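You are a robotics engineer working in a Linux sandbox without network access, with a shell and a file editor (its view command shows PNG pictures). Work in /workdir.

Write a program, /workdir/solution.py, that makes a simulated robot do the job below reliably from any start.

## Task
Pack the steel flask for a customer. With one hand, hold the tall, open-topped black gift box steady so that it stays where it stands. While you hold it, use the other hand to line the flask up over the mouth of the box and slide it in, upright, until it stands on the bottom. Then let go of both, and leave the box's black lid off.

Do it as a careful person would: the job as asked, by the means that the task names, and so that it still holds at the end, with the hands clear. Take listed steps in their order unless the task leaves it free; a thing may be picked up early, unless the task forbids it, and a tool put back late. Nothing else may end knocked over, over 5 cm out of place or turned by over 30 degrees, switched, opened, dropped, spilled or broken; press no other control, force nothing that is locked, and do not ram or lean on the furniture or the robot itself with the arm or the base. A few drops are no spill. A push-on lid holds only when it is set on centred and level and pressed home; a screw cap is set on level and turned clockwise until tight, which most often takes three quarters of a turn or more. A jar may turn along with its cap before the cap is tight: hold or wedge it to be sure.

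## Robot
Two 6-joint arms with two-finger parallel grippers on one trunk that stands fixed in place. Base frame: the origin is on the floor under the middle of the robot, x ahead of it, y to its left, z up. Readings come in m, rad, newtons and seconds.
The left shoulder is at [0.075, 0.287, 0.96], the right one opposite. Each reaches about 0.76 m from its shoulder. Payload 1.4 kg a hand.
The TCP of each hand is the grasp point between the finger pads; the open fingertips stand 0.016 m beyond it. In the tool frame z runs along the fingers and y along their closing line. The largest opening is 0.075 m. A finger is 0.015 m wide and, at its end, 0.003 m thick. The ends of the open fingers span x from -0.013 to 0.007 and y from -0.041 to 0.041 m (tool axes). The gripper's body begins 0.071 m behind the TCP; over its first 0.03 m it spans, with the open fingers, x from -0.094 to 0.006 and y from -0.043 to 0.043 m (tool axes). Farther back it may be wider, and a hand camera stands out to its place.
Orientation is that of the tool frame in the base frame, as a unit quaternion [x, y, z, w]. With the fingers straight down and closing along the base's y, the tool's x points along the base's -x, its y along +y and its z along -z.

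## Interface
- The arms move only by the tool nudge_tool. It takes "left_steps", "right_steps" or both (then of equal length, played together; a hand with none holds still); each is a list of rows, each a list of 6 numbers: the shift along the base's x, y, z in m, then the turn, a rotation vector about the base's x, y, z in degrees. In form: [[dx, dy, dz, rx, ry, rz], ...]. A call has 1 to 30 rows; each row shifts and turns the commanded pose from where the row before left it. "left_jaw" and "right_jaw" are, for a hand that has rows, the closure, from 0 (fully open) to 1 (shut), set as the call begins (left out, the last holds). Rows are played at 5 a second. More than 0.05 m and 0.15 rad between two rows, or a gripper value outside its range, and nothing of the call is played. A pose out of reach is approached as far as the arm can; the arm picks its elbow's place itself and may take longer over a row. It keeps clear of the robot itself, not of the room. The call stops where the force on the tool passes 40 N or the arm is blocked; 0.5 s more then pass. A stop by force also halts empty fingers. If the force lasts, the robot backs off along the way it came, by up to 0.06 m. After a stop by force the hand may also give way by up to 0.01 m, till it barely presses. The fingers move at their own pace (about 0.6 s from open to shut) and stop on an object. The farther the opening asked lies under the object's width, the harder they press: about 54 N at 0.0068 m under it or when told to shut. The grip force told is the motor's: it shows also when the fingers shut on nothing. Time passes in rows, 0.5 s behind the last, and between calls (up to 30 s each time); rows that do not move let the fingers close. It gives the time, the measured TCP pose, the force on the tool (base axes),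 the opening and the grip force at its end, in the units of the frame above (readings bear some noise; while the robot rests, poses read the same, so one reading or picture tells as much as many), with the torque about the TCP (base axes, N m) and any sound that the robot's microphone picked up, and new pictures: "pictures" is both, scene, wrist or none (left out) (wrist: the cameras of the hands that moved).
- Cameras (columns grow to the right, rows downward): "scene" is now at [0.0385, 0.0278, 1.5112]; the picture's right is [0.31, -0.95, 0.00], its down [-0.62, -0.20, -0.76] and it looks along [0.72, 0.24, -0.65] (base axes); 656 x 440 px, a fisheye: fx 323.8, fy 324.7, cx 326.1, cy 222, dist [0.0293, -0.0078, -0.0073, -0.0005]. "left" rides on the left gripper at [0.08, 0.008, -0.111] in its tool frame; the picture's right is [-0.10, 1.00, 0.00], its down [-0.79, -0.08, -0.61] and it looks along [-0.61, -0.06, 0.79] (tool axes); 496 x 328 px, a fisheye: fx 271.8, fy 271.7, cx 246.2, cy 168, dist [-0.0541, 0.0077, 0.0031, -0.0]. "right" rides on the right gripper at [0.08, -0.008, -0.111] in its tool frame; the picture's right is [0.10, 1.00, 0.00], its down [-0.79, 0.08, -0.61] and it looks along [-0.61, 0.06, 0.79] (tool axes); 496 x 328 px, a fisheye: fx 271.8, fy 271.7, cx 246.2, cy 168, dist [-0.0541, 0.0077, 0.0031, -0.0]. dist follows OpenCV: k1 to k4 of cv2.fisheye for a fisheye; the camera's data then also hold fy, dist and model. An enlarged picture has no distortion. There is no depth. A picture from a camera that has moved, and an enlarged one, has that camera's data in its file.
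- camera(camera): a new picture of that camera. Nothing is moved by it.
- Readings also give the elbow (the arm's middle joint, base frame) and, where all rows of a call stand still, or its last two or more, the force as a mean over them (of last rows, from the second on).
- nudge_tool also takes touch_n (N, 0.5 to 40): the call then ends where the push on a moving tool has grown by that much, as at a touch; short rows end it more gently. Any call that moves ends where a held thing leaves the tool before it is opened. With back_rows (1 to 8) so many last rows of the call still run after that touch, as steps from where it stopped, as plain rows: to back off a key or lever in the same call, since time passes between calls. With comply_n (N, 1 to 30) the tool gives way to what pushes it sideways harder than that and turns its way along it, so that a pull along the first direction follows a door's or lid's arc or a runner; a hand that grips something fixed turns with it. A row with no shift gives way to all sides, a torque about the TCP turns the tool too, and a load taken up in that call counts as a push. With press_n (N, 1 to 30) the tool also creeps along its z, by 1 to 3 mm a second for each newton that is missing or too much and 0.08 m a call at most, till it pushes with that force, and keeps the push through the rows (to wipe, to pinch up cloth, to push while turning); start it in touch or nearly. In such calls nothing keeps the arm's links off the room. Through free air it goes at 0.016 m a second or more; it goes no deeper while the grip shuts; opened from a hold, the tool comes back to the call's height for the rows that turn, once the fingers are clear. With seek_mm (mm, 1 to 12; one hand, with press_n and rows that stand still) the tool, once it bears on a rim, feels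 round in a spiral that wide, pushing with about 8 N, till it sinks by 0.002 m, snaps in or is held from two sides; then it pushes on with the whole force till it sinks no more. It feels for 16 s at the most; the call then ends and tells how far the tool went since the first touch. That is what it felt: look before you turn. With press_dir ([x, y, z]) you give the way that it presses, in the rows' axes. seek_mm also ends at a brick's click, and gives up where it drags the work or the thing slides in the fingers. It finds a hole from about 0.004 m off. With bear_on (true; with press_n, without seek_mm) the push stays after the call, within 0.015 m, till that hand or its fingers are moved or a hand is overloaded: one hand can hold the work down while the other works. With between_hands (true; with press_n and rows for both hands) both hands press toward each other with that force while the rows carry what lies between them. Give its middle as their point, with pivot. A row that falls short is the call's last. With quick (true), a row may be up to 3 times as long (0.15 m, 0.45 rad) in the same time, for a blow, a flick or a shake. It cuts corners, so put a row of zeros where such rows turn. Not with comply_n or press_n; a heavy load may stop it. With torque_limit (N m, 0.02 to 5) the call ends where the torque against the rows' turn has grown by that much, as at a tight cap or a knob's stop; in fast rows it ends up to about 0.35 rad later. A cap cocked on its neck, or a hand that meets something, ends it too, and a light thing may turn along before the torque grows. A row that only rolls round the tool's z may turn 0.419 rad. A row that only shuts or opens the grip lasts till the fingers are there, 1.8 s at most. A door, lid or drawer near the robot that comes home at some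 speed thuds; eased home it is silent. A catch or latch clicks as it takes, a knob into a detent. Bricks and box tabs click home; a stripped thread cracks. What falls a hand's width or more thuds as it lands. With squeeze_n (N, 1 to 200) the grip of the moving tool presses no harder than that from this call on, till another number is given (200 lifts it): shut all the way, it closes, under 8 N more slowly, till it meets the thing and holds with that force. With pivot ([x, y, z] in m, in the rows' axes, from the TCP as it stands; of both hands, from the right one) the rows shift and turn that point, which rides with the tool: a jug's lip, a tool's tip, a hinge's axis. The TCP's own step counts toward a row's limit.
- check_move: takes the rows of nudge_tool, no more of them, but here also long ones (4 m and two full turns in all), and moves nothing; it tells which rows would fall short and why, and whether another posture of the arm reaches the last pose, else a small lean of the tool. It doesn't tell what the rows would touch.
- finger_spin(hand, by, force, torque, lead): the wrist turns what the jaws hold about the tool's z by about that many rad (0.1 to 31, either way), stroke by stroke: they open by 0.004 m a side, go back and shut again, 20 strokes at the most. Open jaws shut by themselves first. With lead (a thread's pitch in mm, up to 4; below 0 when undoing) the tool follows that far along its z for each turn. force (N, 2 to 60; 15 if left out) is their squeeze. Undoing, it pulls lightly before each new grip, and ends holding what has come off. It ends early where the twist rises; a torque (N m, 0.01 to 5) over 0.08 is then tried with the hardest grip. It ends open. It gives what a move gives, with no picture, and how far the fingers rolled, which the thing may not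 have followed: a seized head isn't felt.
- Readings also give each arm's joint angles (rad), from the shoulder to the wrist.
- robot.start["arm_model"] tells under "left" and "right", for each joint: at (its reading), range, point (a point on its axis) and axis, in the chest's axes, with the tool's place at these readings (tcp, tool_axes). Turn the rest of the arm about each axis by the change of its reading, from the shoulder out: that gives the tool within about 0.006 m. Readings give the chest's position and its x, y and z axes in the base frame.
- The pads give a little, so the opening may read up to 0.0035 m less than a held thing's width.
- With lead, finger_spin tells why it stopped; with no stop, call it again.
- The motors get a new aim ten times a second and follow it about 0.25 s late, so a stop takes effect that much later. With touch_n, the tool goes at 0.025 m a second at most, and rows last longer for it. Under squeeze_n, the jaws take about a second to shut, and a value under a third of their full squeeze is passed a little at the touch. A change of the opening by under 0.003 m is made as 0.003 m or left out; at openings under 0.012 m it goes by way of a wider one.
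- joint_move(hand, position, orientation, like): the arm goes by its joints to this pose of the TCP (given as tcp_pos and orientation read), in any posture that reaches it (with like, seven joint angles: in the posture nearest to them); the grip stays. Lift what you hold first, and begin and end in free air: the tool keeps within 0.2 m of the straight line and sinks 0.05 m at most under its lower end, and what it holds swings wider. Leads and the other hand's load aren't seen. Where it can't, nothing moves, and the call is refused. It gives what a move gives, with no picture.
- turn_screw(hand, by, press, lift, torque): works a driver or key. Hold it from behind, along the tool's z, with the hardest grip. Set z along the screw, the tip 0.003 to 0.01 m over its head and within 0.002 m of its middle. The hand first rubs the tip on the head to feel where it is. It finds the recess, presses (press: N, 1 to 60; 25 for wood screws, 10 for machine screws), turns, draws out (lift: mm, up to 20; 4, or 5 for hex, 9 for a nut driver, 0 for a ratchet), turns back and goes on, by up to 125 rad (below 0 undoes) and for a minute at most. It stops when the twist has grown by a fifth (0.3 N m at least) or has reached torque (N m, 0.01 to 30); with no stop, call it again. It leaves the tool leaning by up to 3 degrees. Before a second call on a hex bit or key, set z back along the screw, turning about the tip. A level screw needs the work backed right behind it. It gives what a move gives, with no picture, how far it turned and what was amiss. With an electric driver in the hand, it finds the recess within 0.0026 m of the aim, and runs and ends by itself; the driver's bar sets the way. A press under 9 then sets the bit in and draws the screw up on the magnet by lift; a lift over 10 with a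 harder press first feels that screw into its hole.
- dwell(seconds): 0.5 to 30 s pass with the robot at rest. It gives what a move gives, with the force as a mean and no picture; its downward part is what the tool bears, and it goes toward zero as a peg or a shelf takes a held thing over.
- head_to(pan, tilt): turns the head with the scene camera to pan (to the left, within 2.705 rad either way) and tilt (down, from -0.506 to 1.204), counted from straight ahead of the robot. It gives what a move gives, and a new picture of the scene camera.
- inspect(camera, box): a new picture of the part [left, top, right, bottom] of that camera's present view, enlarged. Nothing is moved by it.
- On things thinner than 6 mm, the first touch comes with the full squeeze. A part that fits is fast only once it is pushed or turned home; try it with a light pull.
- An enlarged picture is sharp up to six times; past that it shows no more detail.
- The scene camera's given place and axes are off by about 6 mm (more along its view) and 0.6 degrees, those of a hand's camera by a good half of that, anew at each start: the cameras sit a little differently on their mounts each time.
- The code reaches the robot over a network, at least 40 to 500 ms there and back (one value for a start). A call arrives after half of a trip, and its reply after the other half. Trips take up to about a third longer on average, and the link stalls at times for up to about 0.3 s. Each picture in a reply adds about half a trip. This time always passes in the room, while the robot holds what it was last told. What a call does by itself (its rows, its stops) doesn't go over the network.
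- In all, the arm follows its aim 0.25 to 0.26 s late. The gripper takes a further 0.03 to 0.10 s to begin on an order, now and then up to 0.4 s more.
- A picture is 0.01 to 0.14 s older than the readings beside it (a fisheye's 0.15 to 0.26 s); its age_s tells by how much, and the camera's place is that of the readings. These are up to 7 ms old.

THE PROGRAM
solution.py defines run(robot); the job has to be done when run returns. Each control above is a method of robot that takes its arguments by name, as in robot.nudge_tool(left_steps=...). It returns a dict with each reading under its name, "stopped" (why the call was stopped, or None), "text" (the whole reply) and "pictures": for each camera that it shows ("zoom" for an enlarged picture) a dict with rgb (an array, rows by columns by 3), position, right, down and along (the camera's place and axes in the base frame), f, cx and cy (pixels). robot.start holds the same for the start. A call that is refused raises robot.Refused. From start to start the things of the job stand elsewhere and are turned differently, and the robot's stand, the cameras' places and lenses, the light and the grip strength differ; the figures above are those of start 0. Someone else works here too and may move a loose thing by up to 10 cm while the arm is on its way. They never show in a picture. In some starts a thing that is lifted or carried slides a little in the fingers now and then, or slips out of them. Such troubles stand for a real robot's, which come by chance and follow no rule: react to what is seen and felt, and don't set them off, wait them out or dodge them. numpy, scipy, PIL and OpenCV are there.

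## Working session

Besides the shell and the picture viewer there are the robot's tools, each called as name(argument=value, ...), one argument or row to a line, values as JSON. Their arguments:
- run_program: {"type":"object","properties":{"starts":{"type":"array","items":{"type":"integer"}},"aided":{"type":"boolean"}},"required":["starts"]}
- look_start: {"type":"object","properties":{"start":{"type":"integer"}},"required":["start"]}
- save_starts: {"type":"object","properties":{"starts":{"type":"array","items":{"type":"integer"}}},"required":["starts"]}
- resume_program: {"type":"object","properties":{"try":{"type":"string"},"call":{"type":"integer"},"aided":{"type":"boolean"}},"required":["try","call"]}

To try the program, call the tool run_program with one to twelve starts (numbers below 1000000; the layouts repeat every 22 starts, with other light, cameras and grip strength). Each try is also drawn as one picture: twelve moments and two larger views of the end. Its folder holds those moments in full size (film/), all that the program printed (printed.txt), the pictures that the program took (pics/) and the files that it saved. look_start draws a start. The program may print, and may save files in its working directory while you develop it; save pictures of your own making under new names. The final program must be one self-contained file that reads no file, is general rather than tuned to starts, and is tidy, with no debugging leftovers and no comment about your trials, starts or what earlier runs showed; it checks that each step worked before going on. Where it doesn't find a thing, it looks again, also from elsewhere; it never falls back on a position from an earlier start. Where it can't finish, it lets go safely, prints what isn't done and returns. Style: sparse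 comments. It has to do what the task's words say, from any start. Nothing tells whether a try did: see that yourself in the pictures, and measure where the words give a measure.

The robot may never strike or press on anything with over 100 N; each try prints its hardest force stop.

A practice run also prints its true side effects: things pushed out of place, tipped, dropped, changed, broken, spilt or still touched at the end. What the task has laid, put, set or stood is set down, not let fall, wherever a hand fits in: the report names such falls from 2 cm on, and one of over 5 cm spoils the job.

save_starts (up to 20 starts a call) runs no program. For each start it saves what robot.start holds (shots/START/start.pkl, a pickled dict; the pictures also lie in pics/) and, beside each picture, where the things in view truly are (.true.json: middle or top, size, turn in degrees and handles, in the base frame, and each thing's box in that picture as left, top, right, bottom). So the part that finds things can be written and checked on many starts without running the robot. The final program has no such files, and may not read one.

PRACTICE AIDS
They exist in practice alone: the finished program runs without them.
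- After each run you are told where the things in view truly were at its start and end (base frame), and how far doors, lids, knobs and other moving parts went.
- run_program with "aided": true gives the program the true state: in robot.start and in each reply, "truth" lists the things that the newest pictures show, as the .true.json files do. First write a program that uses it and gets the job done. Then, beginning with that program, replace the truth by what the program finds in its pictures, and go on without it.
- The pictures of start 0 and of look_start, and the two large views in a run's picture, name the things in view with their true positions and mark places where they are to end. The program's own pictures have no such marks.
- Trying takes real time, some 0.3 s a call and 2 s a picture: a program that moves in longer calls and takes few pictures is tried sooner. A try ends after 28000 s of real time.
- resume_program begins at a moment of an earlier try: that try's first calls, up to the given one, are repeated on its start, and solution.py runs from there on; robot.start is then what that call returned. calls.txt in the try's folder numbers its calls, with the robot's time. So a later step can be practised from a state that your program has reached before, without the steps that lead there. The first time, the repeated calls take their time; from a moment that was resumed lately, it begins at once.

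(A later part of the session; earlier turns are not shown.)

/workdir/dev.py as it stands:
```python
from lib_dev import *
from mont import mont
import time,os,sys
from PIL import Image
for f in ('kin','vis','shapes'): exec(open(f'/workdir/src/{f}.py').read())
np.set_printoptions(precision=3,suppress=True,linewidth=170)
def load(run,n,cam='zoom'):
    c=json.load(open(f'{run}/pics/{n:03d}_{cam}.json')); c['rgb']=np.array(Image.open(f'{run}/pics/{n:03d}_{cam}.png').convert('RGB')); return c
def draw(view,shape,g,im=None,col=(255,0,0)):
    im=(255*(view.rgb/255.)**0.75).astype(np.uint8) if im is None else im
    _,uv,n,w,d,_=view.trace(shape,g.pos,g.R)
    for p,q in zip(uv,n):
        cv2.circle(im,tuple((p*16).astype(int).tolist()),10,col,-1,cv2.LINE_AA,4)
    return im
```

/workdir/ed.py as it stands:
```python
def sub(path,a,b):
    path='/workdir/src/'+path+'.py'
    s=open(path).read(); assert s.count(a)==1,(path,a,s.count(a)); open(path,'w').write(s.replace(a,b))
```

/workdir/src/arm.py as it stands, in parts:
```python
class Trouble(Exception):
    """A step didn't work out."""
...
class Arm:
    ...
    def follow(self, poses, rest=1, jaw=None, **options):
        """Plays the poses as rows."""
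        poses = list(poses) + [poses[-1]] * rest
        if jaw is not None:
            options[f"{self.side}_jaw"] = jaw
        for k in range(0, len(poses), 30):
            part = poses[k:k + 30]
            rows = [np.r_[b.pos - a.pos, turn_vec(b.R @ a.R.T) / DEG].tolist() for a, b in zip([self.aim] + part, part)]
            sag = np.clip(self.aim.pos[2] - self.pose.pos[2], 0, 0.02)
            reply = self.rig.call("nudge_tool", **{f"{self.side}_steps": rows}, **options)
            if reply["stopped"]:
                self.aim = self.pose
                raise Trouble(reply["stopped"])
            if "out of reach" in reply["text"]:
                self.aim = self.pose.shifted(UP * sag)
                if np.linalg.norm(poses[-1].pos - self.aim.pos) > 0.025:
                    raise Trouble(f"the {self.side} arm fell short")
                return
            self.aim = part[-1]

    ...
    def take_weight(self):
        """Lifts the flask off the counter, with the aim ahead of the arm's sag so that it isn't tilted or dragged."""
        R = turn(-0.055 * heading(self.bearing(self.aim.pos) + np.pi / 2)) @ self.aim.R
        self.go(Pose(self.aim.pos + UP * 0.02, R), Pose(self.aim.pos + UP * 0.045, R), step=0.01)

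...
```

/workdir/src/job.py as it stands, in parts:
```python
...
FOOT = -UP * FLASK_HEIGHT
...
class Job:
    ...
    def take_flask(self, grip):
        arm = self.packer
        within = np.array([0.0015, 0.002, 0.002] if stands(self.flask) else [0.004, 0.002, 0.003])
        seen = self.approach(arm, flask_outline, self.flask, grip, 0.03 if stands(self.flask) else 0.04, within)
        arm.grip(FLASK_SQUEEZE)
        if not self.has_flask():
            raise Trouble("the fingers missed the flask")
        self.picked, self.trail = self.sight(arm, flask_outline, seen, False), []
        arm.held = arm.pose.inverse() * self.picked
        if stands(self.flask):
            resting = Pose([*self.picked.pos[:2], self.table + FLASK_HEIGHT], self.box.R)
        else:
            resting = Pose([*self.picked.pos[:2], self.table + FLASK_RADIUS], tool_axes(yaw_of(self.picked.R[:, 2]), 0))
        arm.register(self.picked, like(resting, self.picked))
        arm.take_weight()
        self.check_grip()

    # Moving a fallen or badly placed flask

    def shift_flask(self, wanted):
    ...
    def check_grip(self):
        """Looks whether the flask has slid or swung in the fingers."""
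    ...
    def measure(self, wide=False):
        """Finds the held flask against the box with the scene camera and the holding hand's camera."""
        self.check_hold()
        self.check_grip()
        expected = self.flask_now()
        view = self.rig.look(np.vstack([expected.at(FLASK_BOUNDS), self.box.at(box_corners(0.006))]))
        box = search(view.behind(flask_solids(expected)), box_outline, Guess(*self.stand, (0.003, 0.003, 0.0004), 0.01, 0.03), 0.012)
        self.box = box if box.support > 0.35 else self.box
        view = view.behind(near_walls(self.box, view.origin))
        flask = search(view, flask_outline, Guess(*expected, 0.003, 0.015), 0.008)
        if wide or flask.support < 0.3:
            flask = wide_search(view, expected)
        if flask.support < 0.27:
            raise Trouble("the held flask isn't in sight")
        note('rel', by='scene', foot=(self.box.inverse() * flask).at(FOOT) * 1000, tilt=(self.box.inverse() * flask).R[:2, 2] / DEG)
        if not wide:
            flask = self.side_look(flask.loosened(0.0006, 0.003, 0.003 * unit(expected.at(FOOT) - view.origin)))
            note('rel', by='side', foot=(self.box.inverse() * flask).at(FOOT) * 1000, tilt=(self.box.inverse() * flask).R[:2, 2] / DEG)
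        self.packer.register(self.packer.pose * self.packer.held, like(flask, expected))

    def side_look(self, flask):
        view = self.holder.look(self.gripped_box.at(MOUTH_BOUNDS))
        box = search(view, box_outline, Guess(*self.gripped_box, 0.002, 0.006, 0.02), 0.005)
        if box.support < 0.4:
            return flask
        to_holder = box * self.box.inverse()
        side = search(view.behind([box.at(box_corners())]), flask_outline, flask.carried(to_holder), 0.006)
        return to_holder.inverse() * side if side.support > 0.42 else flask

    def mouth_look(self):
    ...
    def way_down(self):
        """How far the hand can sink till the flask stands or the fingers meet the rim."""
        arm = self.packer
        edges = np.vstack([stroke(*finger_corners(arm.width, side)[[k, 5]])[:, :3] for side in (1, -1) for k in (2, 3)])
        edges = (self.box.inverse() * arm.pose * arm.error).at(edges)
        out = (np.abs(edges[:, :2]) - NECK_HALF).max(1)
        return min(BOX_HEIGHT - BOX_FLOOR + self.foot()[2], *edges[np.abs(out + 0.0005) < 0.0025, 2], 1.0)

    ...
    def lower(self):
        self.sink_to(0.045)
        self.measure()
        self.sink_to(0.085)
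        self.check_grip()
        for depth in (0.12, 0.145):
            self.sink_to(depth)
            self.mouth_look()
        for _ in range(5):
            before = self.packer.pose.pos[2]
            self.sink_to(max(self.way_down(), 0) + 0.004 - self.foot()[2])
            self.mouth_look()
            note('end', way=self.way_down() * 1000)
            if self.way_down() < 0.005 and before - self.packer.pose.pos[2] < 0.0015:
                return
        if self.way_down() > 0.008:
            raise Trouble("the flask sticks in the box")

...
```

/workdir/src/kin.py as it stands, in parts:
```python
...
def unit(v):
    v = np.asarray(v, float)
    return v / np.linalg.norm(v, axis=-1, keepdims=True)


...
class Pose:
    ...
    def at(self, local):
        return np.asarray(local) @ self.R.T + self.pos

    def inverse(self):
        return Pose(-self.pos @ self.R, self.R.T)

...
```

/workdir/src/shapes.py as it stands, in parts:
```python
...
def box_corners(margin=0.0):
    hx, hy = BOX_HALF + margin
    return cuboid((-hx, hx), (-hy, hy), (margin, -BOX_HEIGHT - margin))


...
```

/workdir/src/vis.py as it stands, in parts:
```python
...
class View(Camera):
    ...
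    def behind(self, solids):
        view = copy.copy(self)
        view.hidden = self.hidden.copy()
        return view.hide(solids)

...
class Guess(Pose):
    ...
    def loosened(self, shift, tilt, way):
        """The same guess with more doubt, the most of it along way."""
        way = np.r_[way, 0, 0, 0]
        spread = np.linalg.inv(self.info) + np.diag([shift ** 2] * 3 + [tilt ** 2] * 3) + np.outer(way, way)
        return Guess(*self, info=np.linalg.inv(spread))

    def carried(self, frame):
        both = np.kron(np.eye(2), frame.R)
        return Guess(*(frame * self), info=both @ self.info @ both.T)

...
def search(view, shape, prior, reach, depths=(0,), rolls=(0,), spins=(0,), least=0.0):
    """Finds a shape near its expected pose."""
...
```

```bash
cd /workdir && cat src/shapes.py src/rec.py build.sh ed.py t21.py; ls; ls runs | tail -30
```

```text
BOX_HALF, NECK_HALF = np.array([0.0424, 0.032]), np.array([0.0403, 0.0298])
BOX_HEIGHT, NECK_HEIGHT, BOX_FLOOR, LID_HEIGHT = 0.176, 0.018, 0.002, 0.043
FLASK_RADIUS, CAP_RADIUS = 0.026, 0.0235
FLASK_HEIGHT, CAP_HEIGHT, SHOULDER_DEPTH = 0.186, 0.035, 0.0455
CAP_FILLET, FOOT_FILLET = 0.0024, 0.002
PROUD = FLASK_HEIGHT + BOX_FLOOR - BOX_HEIGHT
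OPEN = 0.075


def rounded_rim(eye, radius, z, fillet, side, middle, half):
    rows = arc(radius - fillet, z - side * fillet, middle, half)
    out = unit(np.cross(rows[:, 3:6], eye - rows[:, :3]))
    rows[:, :3] += fillet * out * np.sign(out[:, 2:]) * side
    return rows


def flask_outline(eye):
    """The flask as seen from eye. Its origin is the middle of the cap's top."""
    far, toward = max(np.hypot(*eye[:2]), 0.03), np.arctan2(eye[1], eye[0])
    rows = [rounded_rim(eye, CAP_RADIUS, 0, CAP_FILLET, 1, toward + np.pi * (eye[2] > 0), 1.3),
            rounded_rim(eye, FLASK_RADIUS, -FLASK_HEIGHT, FOOT_FILLET, -1, toward + np.pi * (eye[2] < -FLASK_HEIGHT), 1.4),
            arc(CAP_RADIUS - 0.0005, -CAP_HEIGHT, toward, 1.2)]
    if eye[2] > 0.02:
        rows += [arc(CAP_RADIUS - 0.0003, -0.0012, toward, 1.3, 0.4), arc(FLASK_RADIUS, -SHOULDER_DEPTH, toward, 1.3, 0.4)]
    for radius, top, bottom in ((CAP_RADIUS, 0.003, CAP_HEIGHT - 0.001), (FLASK_RADIUS, SHOULDER_DEPTH + 0.002, FLASK_HEIGHT - 0.003)):
        for side in (1, -1):
            limb = radius * heading(toward + side * np.arccos(radius / far))
            rows.append(stroke(limb - UP * top, limb - UP * bottom))
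    return np.vstack(rows)


def cap_top_outline(eye):
    rows = flask_outline(eye)
    return rows[rows[:, 2] > -PROUD]


def stack_outline(eye, tiers):
    """Black cuboids (half sizes, top depth, bottom depth), one under the other."""
    hx, hy = tiers[-1][0]
    front = [eye[0] > hx, eye[1] > hy, eye[0] < -hx, eye[1] < -hy]
    signs = np.array([[1, -1, 0], [1, 1, 0], [-1, 1, 0], [-1, -1, 0]])
    rings = [(signs * [*half, 0] - UP * top, signs * [*half, 0] - UP * bottom) for half, top, bottom in tiers]
    rim, foot = rings[0][0], rings[-1][1]
    lines = []
    for i in range(4):
        j = (i + 1) % 4
        if front[i] != front[i - 1]:
            lines += [(top[i], bottom[i]) for top, bottom in rings]
        if front[i] != (eye[2] > 0):
            lines.append((rim[i], rim[j]))
        if front[i]:
            lines.append((foot[i], foot[j]))
    return np.vstack([stroke(a, b, 1.0, eye, foot.mean(0) / 2) for a, b in lines])


def box_outline(eye):
    """The box as seen from eye. Its origin is the middle of the mouth, its x the long way."""
    return stack_outline(eye, [(NECK_HALF, 0, NECK_HEIGHT), (BOX_HALF, NECK_HEIGHT, BOX_HEIGHT)])


def lid_outline(eye):
    return stack_outline(eye, [(BOX_HALF, 0, LID_HEIGHT)])


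def finger_corners(opening, side):
    corners = [(-41.5, 0, -36), (-6.3, 0, 15.5), (6.5, 0, 15.2), (6.5, 2.6, 15.2), (8.7, 6.1, -14.1), (13.7, 17.7, -55.8)]
    return (np.array(corners) / 1000 + [0, opening / 2, 0]) * [1, side, 1]


def open_hand_outline(eye, mirror):
    """The open fingers and the rails between them, in the tool frame."""
    rows = []
    for side in (1, -1):
        corners, inner = finger_corners(OPEN, side), np.array([0.012, side * 0.0395, -0.05])
        rows += [stroke(a, b, 1.0, eye, inner) for a, b in zip(corners, corners[1:])]
    for x, side in ((0.008, mirror), (-0.0123, -mirror)):
        rows.append(stroke((x, side * 0.005, -0.064), (x, side * 0.024, -0.064), 1.5, eye, np.array([-0.03, 0, -0.08])))
    return np.vstack(rows)


def cuboid(xs, ys, zs):
    return np.array([(x, y, z) for x in xs for y in ys for z in zs])


def hand_solids(opening):
    """Convex parts of a hand in its tool frame, as its own camera sees them."""
    fingers = [np.vstack([finger_corners(opening, side), cuboid((0.016, -0.055), side * (opening / 2 + np.array([0, 0.018])), [-0.07])])
               for side in (1, -1)]
    return fingers + [cuboid((0.008, -0.06), (-0.055, 0.055), (-0.064, -0.1))]


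def flask_solids(flask):
    return [flask.at(np.vstack([arc(FLASK_RADIUS + 0.002, z, 0, np.pi)[:, :3] for z in (0, -FLASK_HEIGHT - 0.002)]))]


def box_corners(margin=0.0):
    hx, hy = BOX_HALF + margin
    return cuboid((-hx, hx), (-hy, hy), (margin, -BOX_HEIGHT - margin))


def near_walls(box, eye):
    corners, eye = box_corners(), box.inverse().at(eye)
    return [box.at(corners[corners[:, k] * eye[k] > 0]) for k in (0, 1) if abs(eye[k]) > BOX_HALF[k]]


def box_gap(balls, box):
    local = box.inverse().at(balls[:, :3])
    out = np.maximum(np.column_stack([np.abs(local[:, :2]) - BOX_HALF, local[:, 2]]), 0)
    return float((np.linalg.norm(out, axis=1) - balls[:, 3]).min())


def flask_gap(balls, flask):
    local = flask.inverse().at(balls[:, :3])
    out = np.maximum([np.hypot(local[:, 0], local[:, 1]) - FLASK_RADIUS, local[:, 2], -FLASK_HEIGHT - local[:, 2]], 0)
    return float((np.linalg.norm(out, axis=0) - balls[:, 3]).min())


def flask_balls(flask):
    return np.column_stack([flask.at(-UP * np.linspace(0.02, FLASK_HEIGHT - 0.008, 7)[:, None]), np.full(7, FLASK_RADIUS + 0.002)])


def lowest(balls):
    return float((balls[:, 2] - balls[:, 3]).min())


def ball_gap(a, b):
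    return float((np.linalg.norm(a[:, None, :3] - b[:, :3], axis=-1) - a[:, 3:] - b[:, 3]).min())


import pickle as _pickle, traceback as _tb, time as _time
LOG = []
def note(kind, **kw):
    LOG.append((kind, kw, None))
class _Rec:
    n = 0
    def __init__(s, r):
        s._r = r; s.start = r.start; s.Refused = r.Refused; _Rec.n = 0
        LOG.clear(); LOG.append(('start', {}, s._slim(r.start)))
    def _slim(s, rep):
        rep = dict(rep)
        rep['pictures'] = {k: {a: b for a, b in v.items() if a != 'rgb'} for k, v in (rep.get('pictures') or {}).items()}
        return rep
    def __getattr__(s, n):
        f = getattr(s._r, n)
        def g(**kw):
            rep = f(**kw)
            if n == 'inspect':
                rep['pictures']['zoom']['index'] = (_Rec.n, kw['camera']); _Rec.n += 1
            LOG.append((n, dict(kw, where=[f.name for f in _tb.extract_stack()[:-2]][-6:]), s._slim(rep))); return rep
        return g
_vinit = View.__init__
def _init(self, pic):
    _vinit(self, pic); self.index = pic.get('index')
View.__init__ = _init
_search = search
def search(view, shape, prior, *a, **k):
    g = _search(view, shape, prior, *a, **k)
    note('search', index=view.index, cam=(view.origin, view.axes), hidden=np.packbits(view.hidden), shape=shape.__name__,
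         prior=(prior.pos, prior.R, prior.info), a=a, k=k, out=(g.pos, g.R, g.info, g.support), where=[f.name for f in _tb.extract_stack()[:-1]][-2:])
    return g
_follow = Arm.follow
def _f(self, poses, *a, **k):
    try: _follow(self, poses, *a, **k)
    finally: note('aim', side=self.side, lag=(self.pose.pos - poses[-1].pos) * 1000, twist=turn_vec(self.pose.R @ poses[-1].R.T) / DEG)
Arm.follow = _f
_tinit = Trouble.__init__
def _ti(self, *a):
    _tinit(self, *a); note('trouble', what=type(self).__name__, text=a)
Trouble.__init__ = _ti
_run = run
def run(robot):
    try:
        _run(_Rec(robot))
    finally:
        _pickle.dump(LOG, open('log.pkl', 'wb'))
#!/bin/bash
cd /workdir
if [ "$1" = dev ]; then cat src/{kin,vis,shapes,arm,plan,job,rec}.py > solution.py
else cat src/{kin,vis,shapes,arm,plan,job}.py | grep -v "^ *note(" > solution.py; fi
python3 -c "import solution"; wc -l solution.py
def sub(path,a,b):
    path='/workdir/src/'+path+'.py'
    s=open(path).read(); assert s.count(a)==1,(path,a,s.count(a)); open(path,'w').write(s.replace(a,b))
from show import *
run=sorted(glob.glob(f'/workdir/runs/*{sys.argv[1]}'))[-1]; L=log(run); last=None; lastw=None
lo,hi=[int(a) for a in sys.argv[2:4]] or (0,9999)
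for i,(n,k,r) in enumerate(L):
    if not lo<=i<=hi: continue
    if n=='nudge_tool':
        h='left' if 'left_steps' in k else 'right'; w=[w for w in k['where'] if w not in('follow','_f','go','call')]
        if 'approach' in w or 'park' in w or 'free' in w and 'put_back' not in w: 
            if not r['stopped'] and 'out of reach' not in r['text']: continue
        print(i,f"{r['t']:.0f}s",h[0].upper(),w[-1],len(k[h+'_steps']),f0(np.array(r[h+'_tcp_pos'])*1000),f"w{r[h+'_width']*1000:.1f}",(r['stopped'] or '')[:60],'SHORT' if 'out of reach' in r['text'] else '')
    if r and 'steel flask' in tru(r):
        f=tru(r)['steel flask']; c=np.array(f['centre'])
        if last is None or np.abs(c-last).max()>0.003: print(i,'    T flask',f0(c*1000),f['tilt']); last=c
    if n in('job','shift','packing','hold','trouble','held','blocked'): print(i,'  ',n,*[f'{a}={f1(b) if isinstance(b,np.ndarray) else round(b,2) if isinstance(b,float) else str(b)[:50]}' for a,b in k.items()])
bak
build.sh
dev.py
ed.py
lib_dev.py
mont.py
pics
runs
shots
show.py
solution.py
src
start0
t1.py
t10.py
t11.py
t12.py
t13.py
t14.py
t15.py
t16.py
t17.py
t18.py
t19.py
t2.py
t20.py
t21.py
t3.py
t4.py
t5.py
t6.py
t7.py
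t8.py
t9.py
008_start10
008_start12
008_start2
008_start3
008_start4
009_start10
009_start11
009_start14
009_start15
009_start2
009_start7
009_start8
009_start9
010_start7
011_start110
011_start113
011_start116
011_start117
011_start122
011_start123
011_start126
011_start127
011_start128
011_start129
011_start130
011_start131
012_start117
012_start122
013_start117
013_start122
```

```bash
cd /workdir && python3 t21.py 013_start117 | cut -c1-150; cat show.py | head -60
```

```text
0     T flask [574 59 885] 0
16    job cost=1.52 arm=left
17    hold skew=0.0 pitch=8.0 depth=0.03
36 55s R grip 9 [476 -46 942] w63.0  
42    packing cost=1.31 bearing=-38.39 yaw=-45.0 pitch=15.0 lean=0.0 swing=0.0
73 85s L grip 9 [562 49 990] w45.6  
77 89s L take_weight 7 [560 51 1009] w44.5  
77     T flask [562 60 886] 2
88    held top=[2.8 0.2 -7.4] axis=[1.3 -16.3] same=0.13 new=0.56
89 94s L carry 18 [535 45 1196] w44.5  
89     T flask [541 52 1076] 3
93    held top=[2.8 0.2 -7.4] axis=[1.3 -16.3] same=0.61 new=0.61
99 100s L carry 12 [484 -52 1209] w44.5  
99     T flask [491 -37 1089] 1
103    held top=[2.8 0.2 -7.4] axis=[1.3 -16.3] same=0.52 new=0.57
112 104s L line_up 2 [487 -57 1204] w44.5  
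112     T flask [493 -42 1084] 1
114 105s L line_up 2 [488 -60 1194] w44.5  
114     T flask [493 -43 1073] 1
118    held top=[2.8 0.2 -7.4] axis=[1.3 -16.3] same=0.57 new=0.61
127 109s L line_up 3 [492 -60 1196] w44.5  
127     T flask [498 -46 1075] 1
129 110s L line_up 2 [494 -60 1189] w44.5  
129     T flask [500 -47 1069] 1
133    held top=[2.8 0.2 -7.4] axis=[1.3 -16.3] same=0.58 new=0.63
142 114s L line_up 2 [496 -58 1185] w44.5  
142     T flask [502 -45 1065] 1
144 116s L line_up 2 [497 -57 1185] w44.5  
148    held top=[2.8 0.2 -7.4] axis=[1.3 -16.3] same=0.58 new=0.64
157 120s L enter 7 [503 -58 1152] w44.5  
157     T flask [510 -45 1032] 1
161    held top=[2.8 0.2 -7.4] axis=[1.3 -16.3] same=0.58 new=0.64
170 125s L sink_to 6 [498 -57 1130] w44.5  
170     T flask [508 -43 1010] 1
174    held top=[2.8 0.2 -7.4] axis=[1.3 -16.3] same=0.62 new=0.67
183 130s L sink_to 9 [497 -58 1094] w44.5  
183     T flask [509 -42 974] 0
187    held top=[2.8 0.2 -7.4] axis=[1.3 -16.3] same=0.6 new=0.65
188 134s L sink_to 9 [496 -59 1062] w44.5  
188     T flask [509 -43 942] 1
193 137s L sink_to 8 [496 -59 1040] w44.5  
193     T flask [510 -43 922] 1
198 140s L sink_to 9 [495 -62 1005] w44.5  
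198     T flask [508 -45 887] 0
204 142s L sink_to 2 [494 -63 1005] w44.5  
210 145s L open 5 [499 -63 1007] w51.4  
212 148s L pack 6 [500 -62 1035] w51.5  
from dev import *
def zooms(run): return sorted(int(os.path.basename(f)[:3]) for f in glob.glob(run+'/pics/*zoom.png'))
def log(run): return pickle.load(open(run+'/log.pkl','rb'))
def view_of(run,k):
    v=View(load(run,zooms(run)[k['index'][0]])); v.origin,v.axes=k['cam']; v.hidden=np.unpackbits(k['hidden'])[:v.hidden.size].reshape(v.hidden.shape); return v
def tru(rep): return {a['name']:a for a in (rep.get('truth') or [])}
def f1(v): return '['+' '.join(f'{x:.1f}' for x in v)+']'
def f0(v): return '['+' '.join(f'{x:.0f}' for x in v)+']'
def text(run,lo=0,hi=9999,kinds='mstn'):
    L=log(run)
    for i,(n,k,rep) in enumerate(L):
        if not lo<=i<=hi: continue
        if n=='aim':
            if 'm' not in kinds: continue
            _,kk,r=[l for l in L[:i] if l[0]=='nudge_tool'][-1]; h=k['side']
            print(i,f"{r['t']:.0f}s",h[0].upper(),[w for w in kk['where'] if w not in('follow','_f','go','call')][-1],f0(np.array(r[h+'_tcp_pos'])*1000),'lag',f0(k['lag']),'F',f0(r[h+'_force']),f"w{r[h+'_width']*1000:.1f}",r['stopped'] or '','SHORT' if 'out of reach' in r['text'] else '')
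        elif n=='search':
            if 's' not in kinds: continue
            p,R,_=k['prior']; P,Q,_,s=k['out']
            print(i,'  ',k['index'][1],k['shape'][:-8],'d',f1((P-p)*1000),f1(turn_vec(Q@R.T)/DEG),f's{s:.2f}')
        elif n=='inspect':
            T=tru(rep)
            if 'T' in kinds: print(i,'   T',k['camera'],*[f"{a[-5:]} {f0(np.array(T[a]['centre'])*1000)} y{T[a]['yaw']:.0f} t{T[a]['tilt']}" for a in ('tall gift box','steel flask') if a in T])
            if 't' in kinds and k['camera']=='scene' and 'steel flask' in T and 'tall gift box' in T:
                b,f=T['tall gift box'],T['steel flask']; d=(np.array(f['centre'])-b['centre'])@turn(UP*(b['yaw']%180)*DEG)*1000
                print(i,'   TRUE box',f0(np.array(b['centre'])*1000),b['yaw'],b['tilt'],'flask rel',f1(d-[0,0,181]),f['tilt'])
        elif rep is None and 'n' in kinds: print(i,'  ',n,*[f'{a}={f1(b) if isinstance(b,np.ndarray) else round(b,3) if isinstance(b,float) else b}' for a,b in k.items() if not isinstance(b,(Pose,dict))])
def pics(run,idx,size=440):
    L=log(run); ims=[]
    for i in idx or [i for i,l in enumerate(L) if l[0]=='search']:
        k=L[i][1]; v=view_of(run,k); im=draw(v,globals()[k['shape']],Pose(*k['out'][:2]))
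        im[cv2.Canny(v.hidden*255,1,1)>0]=(0,200,255); im=cv2.resize(im,(size,size*im.shape[0]//im.shape[1]),interpolation=cv2.INTER_AREA)
        cv2.putText(im,f"{i} {k['out'][3]:.2f}",(3,14),0,0.5,(0,255,0),1); ims.append(im)
    mont(ims,'/workdir/pics/m.png')
if __name__=='__main__':
    run=glob.glob(f'/workdir/runs/*{sys.argv[1]}')
    run=sorted(run)[-1]
    if sys.argv[2:3]==['p']: pics(run,[int(a) for a in sys.argv[4:]],int(sys.argv[3]))
    else: text(run,*[int(a) for a in sys.argv[3:5]],kinds=(sys.argv[2:3] or ['mstn'])[0])
```

```bash
cd /workdir && python3 t21.py 013_start122 | grep -v "line_up\|sink_to" | cut -c1-130 | awk '!/held/ || $0!=p {print} {p=$0}' | awk '/held/{k=$3$4$5; if(k==l) next; l=k} {print}' | head -150
```

```text
0     T flask [528 136 898] 0
16    job cost=6.85 arm=left
17    hold skew=7.0 pitch=24.0 depth=0.03
40 46s R grip 9 [375 -295 968] w65.6  
46    packing cost=5.8 bearing=-59.61 yaw=-15.0 pitch=-5.0 lean=0.0 swing=-30.0
85 75s L grip 9 [541 128 975] w46.1  
89 78s L take_weight 7 [543 128 1005] w0.0 stopped in row 7 (left hand): the held thing left the tool;  
89     T flask [535 135 898] 0
90    trouble what=Trouble text=('stopped in row 7 (left hand): the held thing lef
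114    job cost=6.58 arm=left
115    hold skew=7.0 pitch=24.0 depth=0.03
134 123s R grip 9 [378 -295 970] w65.8  
140    packing cost=5.78 bearing=-59.62 yaw=-15.0 pitch=-5.0 lean=0.0 swing=-30.0
173 149s L grip 9 [547 128 973] w46.2  
177 151s L take_weight 7 [546 127 996] w46.2  
177     T flask [534 133 920] 1
181    held top=[-17.8 0.1 4.1] axis=[0.1 4.0] same=0.69 new=0.69
182 158s L carry 30 [490 -122 1179] w46.1  
182     T flask [483 -115 1096] 1
183 161s L carry 11 [466 -220 1178] w45.7  
183     T flask [464 -212 1085] 2
187    held top=[-6.4 -0.3 4.0] axis=[0.1 3.1] same=0.34 new=0.59
193 165s L carry 11 [425 -303 1182] w45.7  SHORT
193     T flask [422 -295 1087] 1
195     T flask [422 -295 1076] 2
198     T flask [422 -295 1072] 1
206     T flask [419 -303 1078] 0
208     T flask [422 -307 1078] 1
212    held top=[-0.0 -0.6 4.3] axis=[0.6 1.5] same=0.32 new=0.47
221     T flask [419 -304 1074] 0
234 173s L enter 3 [423 -307 1176] w45.7  
236 175s L enter 4 [422 -306 1175] w45.7  
249    blocked foot=[8.5 -8.9 1.1]
250 178s L enter 7 [419 -304 1190] w45.7  SHORT
250     T flask [415 -300 1090] 0
251    trouble what=Trouble text=('the left arm fell short',)
253 178s L put_back 4 [420 -304 1184] w45.7  SHORT
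253     T flask [415 -300 1083] 1
254    trouble what=Trouble text=('the left arm fell short',)
260 180s L put_back 4 [418 -301 1193] w45.7  SHORT
260     T flask [414 -298 1089] 1
262 184s L put_back 30 [487 -146 1200] w0.0 stopped in row 17 (left hand): the held thing left the tool; 
262     T flask [597 -85 840] 84
263    trouble what=Trouble text=('stopped in row 17 (left hand): the held thing le
293    job cost=inf arm=left
295    shift cost=8.64 arm=right grip=[-6.0 0.0 -100.0] place=[371.8 34.9 826.5] axis=[-0.6 0.8 0.0]
323 249s R grip 9 [597 -76 853] w49.0  
327 251s R take_weight 7 [591 -80 874] w49.0  
327     T flask [592 -88 860] 84
331    held top=[-85.4 0.6 47.1] axis=[-0.0 24.6] same=0.38 new=0.41
332 258s R travel 30 [514 -78 1038] w48.6  
332     T flask [512 -85 1024] 88
333 265s R travel 30 [454 -30 1019] w48.6  
333     T flask [452 -42 1008] 92
334 268s R travel 11 [430 -45 896] w48.6  
334     T flask [427 -55 891] 91
338 270s R settle 5 [432 -24 856] w48.6  
338     T flask [431 -38 851] 90
340 273s R set_down 10 [429 -24 835] w48.6  
340     T flask [427 -39 830] 91
342 275s R open 5 [430 -23 831] w54.6  
351     T flask [424 -42 830] 91
368    job cost=inf arm=left
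370    shift cost=3.3 arm=right grip=[-6.0 0.0 -65.0] place=[528.0 -4.0 986.4] axis=[0.0 0.0 1.0]
394 343s R grip 9 [404 -2 835] w47.6  
398 346s R take_weight 7 [402 -5 868] w47.4  
398     T flask [421 -45 859] 88
402    held top=[-65.9 1.5 -16.4] axis=[0.3 -16.0] same=0.55 new=0.66
403 353s R travel 30 [437 -9 1070] w47.4  
403     T flask [447 -45 1034] 55
404 360s R travel 30 [504 -9 1124] w47.4  
404     T flask [511 -14 1070] 7
405 365s R travel 23 [522 -5 1024] w0.0 stopped in row 21 (right hand): the held thing left the tool 
405     T flask [524 4 899] 2
406    trouble what=Trouble text=('stopped in row 21 (right hand): the held thing l
423    job cost=5.45 arm=left
424    hold skew=7.0 pitch=24.0 depth=0.03
449 401s R grip 9 [377 -294 970] w65.8  
455    packing cost=4.38 bearing=-59.56 yaw=-15.0 pitch=-5.0 lean=0.0 swing=-30.0
482 424s L grip 9 [535 -7 975] w45.7  
486 426s L take_weight 7 [534 -7 991] w45.7  
486     T flask [522 3 913] 1
490    held top=[-11.4 -0.4 -4.6] axis=[0.3 4.7] same=0.68 new=0.69
491 428s L carry 30 [536 -9 1067] w0.0 stopped in row 6 (left hand): the held thing left the tool;  
491     T flask [522 3 898] 0
492    trouble what=Trouble text=('stopped in row 6 (left hand): the held thing lef
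516    job cost=5.37 arm=left
517    hold skew=7.0 pitch=24.0 depth=0.03
544 475s R grip 9 [378 -295 972] w65.8  
550    packing cost=4.69 bearing=-59.58 yaw=-15.0 pitch=-5.0 lean=0.0 swing=-30.0
581 500s L grip 9 [534 -4 976] w45.7  
585 502s L take_weight 7 [532 -4 990] w45.7  
585     T flask [520 5 910] 2
589    held top=[-11.1 -0.1 -3.4] axis=[0.8 4.6] same=0.64 new=0.66
590 509s L carry 30 [465 -220 1178] w45.7  
590     T flask [460 -212 1096] 1
591 510s L carry 1 [466 -220 1179] w45.7  
595    held top=[-12.9 0.4 -2.0] axis=[1.1 3.5] same=0.42 new=0.72
601 514s L carry 11 [422 -306 1179] w45.7  
601     T flask [417 -296 1095] 0
605    held top=[-14.2 0.3 -1.2] axis=[1.4 2.8] same=0.56 new=0.64
614     T flask [413 -299 1077] 2
616     T flask [412 -298 1067] 2
629 520s L enter 4 [418 -306 1147] w45.7  
629     T flask [411 -297 1062] 1
631 521s L enter 4 [418 -306 1136] w45.7  
631     T flask [411 -297 1051] 1
644     T flask [410 -294 1042] 1
657     T flask [412 -292 992] 1
661    held top=[-16.6 0.2 0.3] axis=[2.1 1.4] same=0.48 new=0.6
662     T flask [419 -290 956] 1
667     T flask [422 -288 917] 2
672     T flask [420 -286 912] 2
684 540s L open 5 [421 -303 999] w51.9  
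684     T flask [421 -287 900] 0
686 541s L pack 4 [421 -303 1022] w51.9  
```

```bash
cd /workdir && cp -r src bak/src_v3 && python3 - <<'E'
from ed import *
sub('arm','self.aim.pos) > 0.025:','self.aim.pos) > 0.05:')
sub('job','''        side = search(view.behind([box.at(box_corners())]), flask_outline, flask.carried(to_holder), 0.006)
        return to_holder.inverse() * side if side.support > 0.42 else flask
''','''        view = view.behind([box.at(box_corners())])
        for doubt in (0.003, 0.008):
            side = search(view, flask_outline, flask.loosened(doubt / 5, doubt, doubt * ray).carried(to_holder), 2 * doubt)
            if side.support > 0.42:
                return to_holder.inverse() * side
        return flask
''')
sub('job','''    def side_look(self, flask):
''','''    def side_look(self, flask, ray):
        """Settles how far along the scene camera's ray the flask is."""
''')
sub('job','self.side_look(flask.loosened(0.0006, 0.003, 0.003 * unit(expected.at(FOOT) - view.origin)))','self.side_look(flask, unit(expected.at(FOOT) - view.origin))')
sub('job','''        arm.take_weight()
        self.check_grip()
''','''        arm.take_weight()
        self.check_grip()
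        if arm.held.inverse().pos[2] > -0.005:
            raise Trouble("the flask has slid to the edge of the fingers")
''')
sub('job','if self.way_down() > 0.008:','if self.way_down() > 0.016:')
E
./build.sh dev
```

```text
1467 solution.py
```

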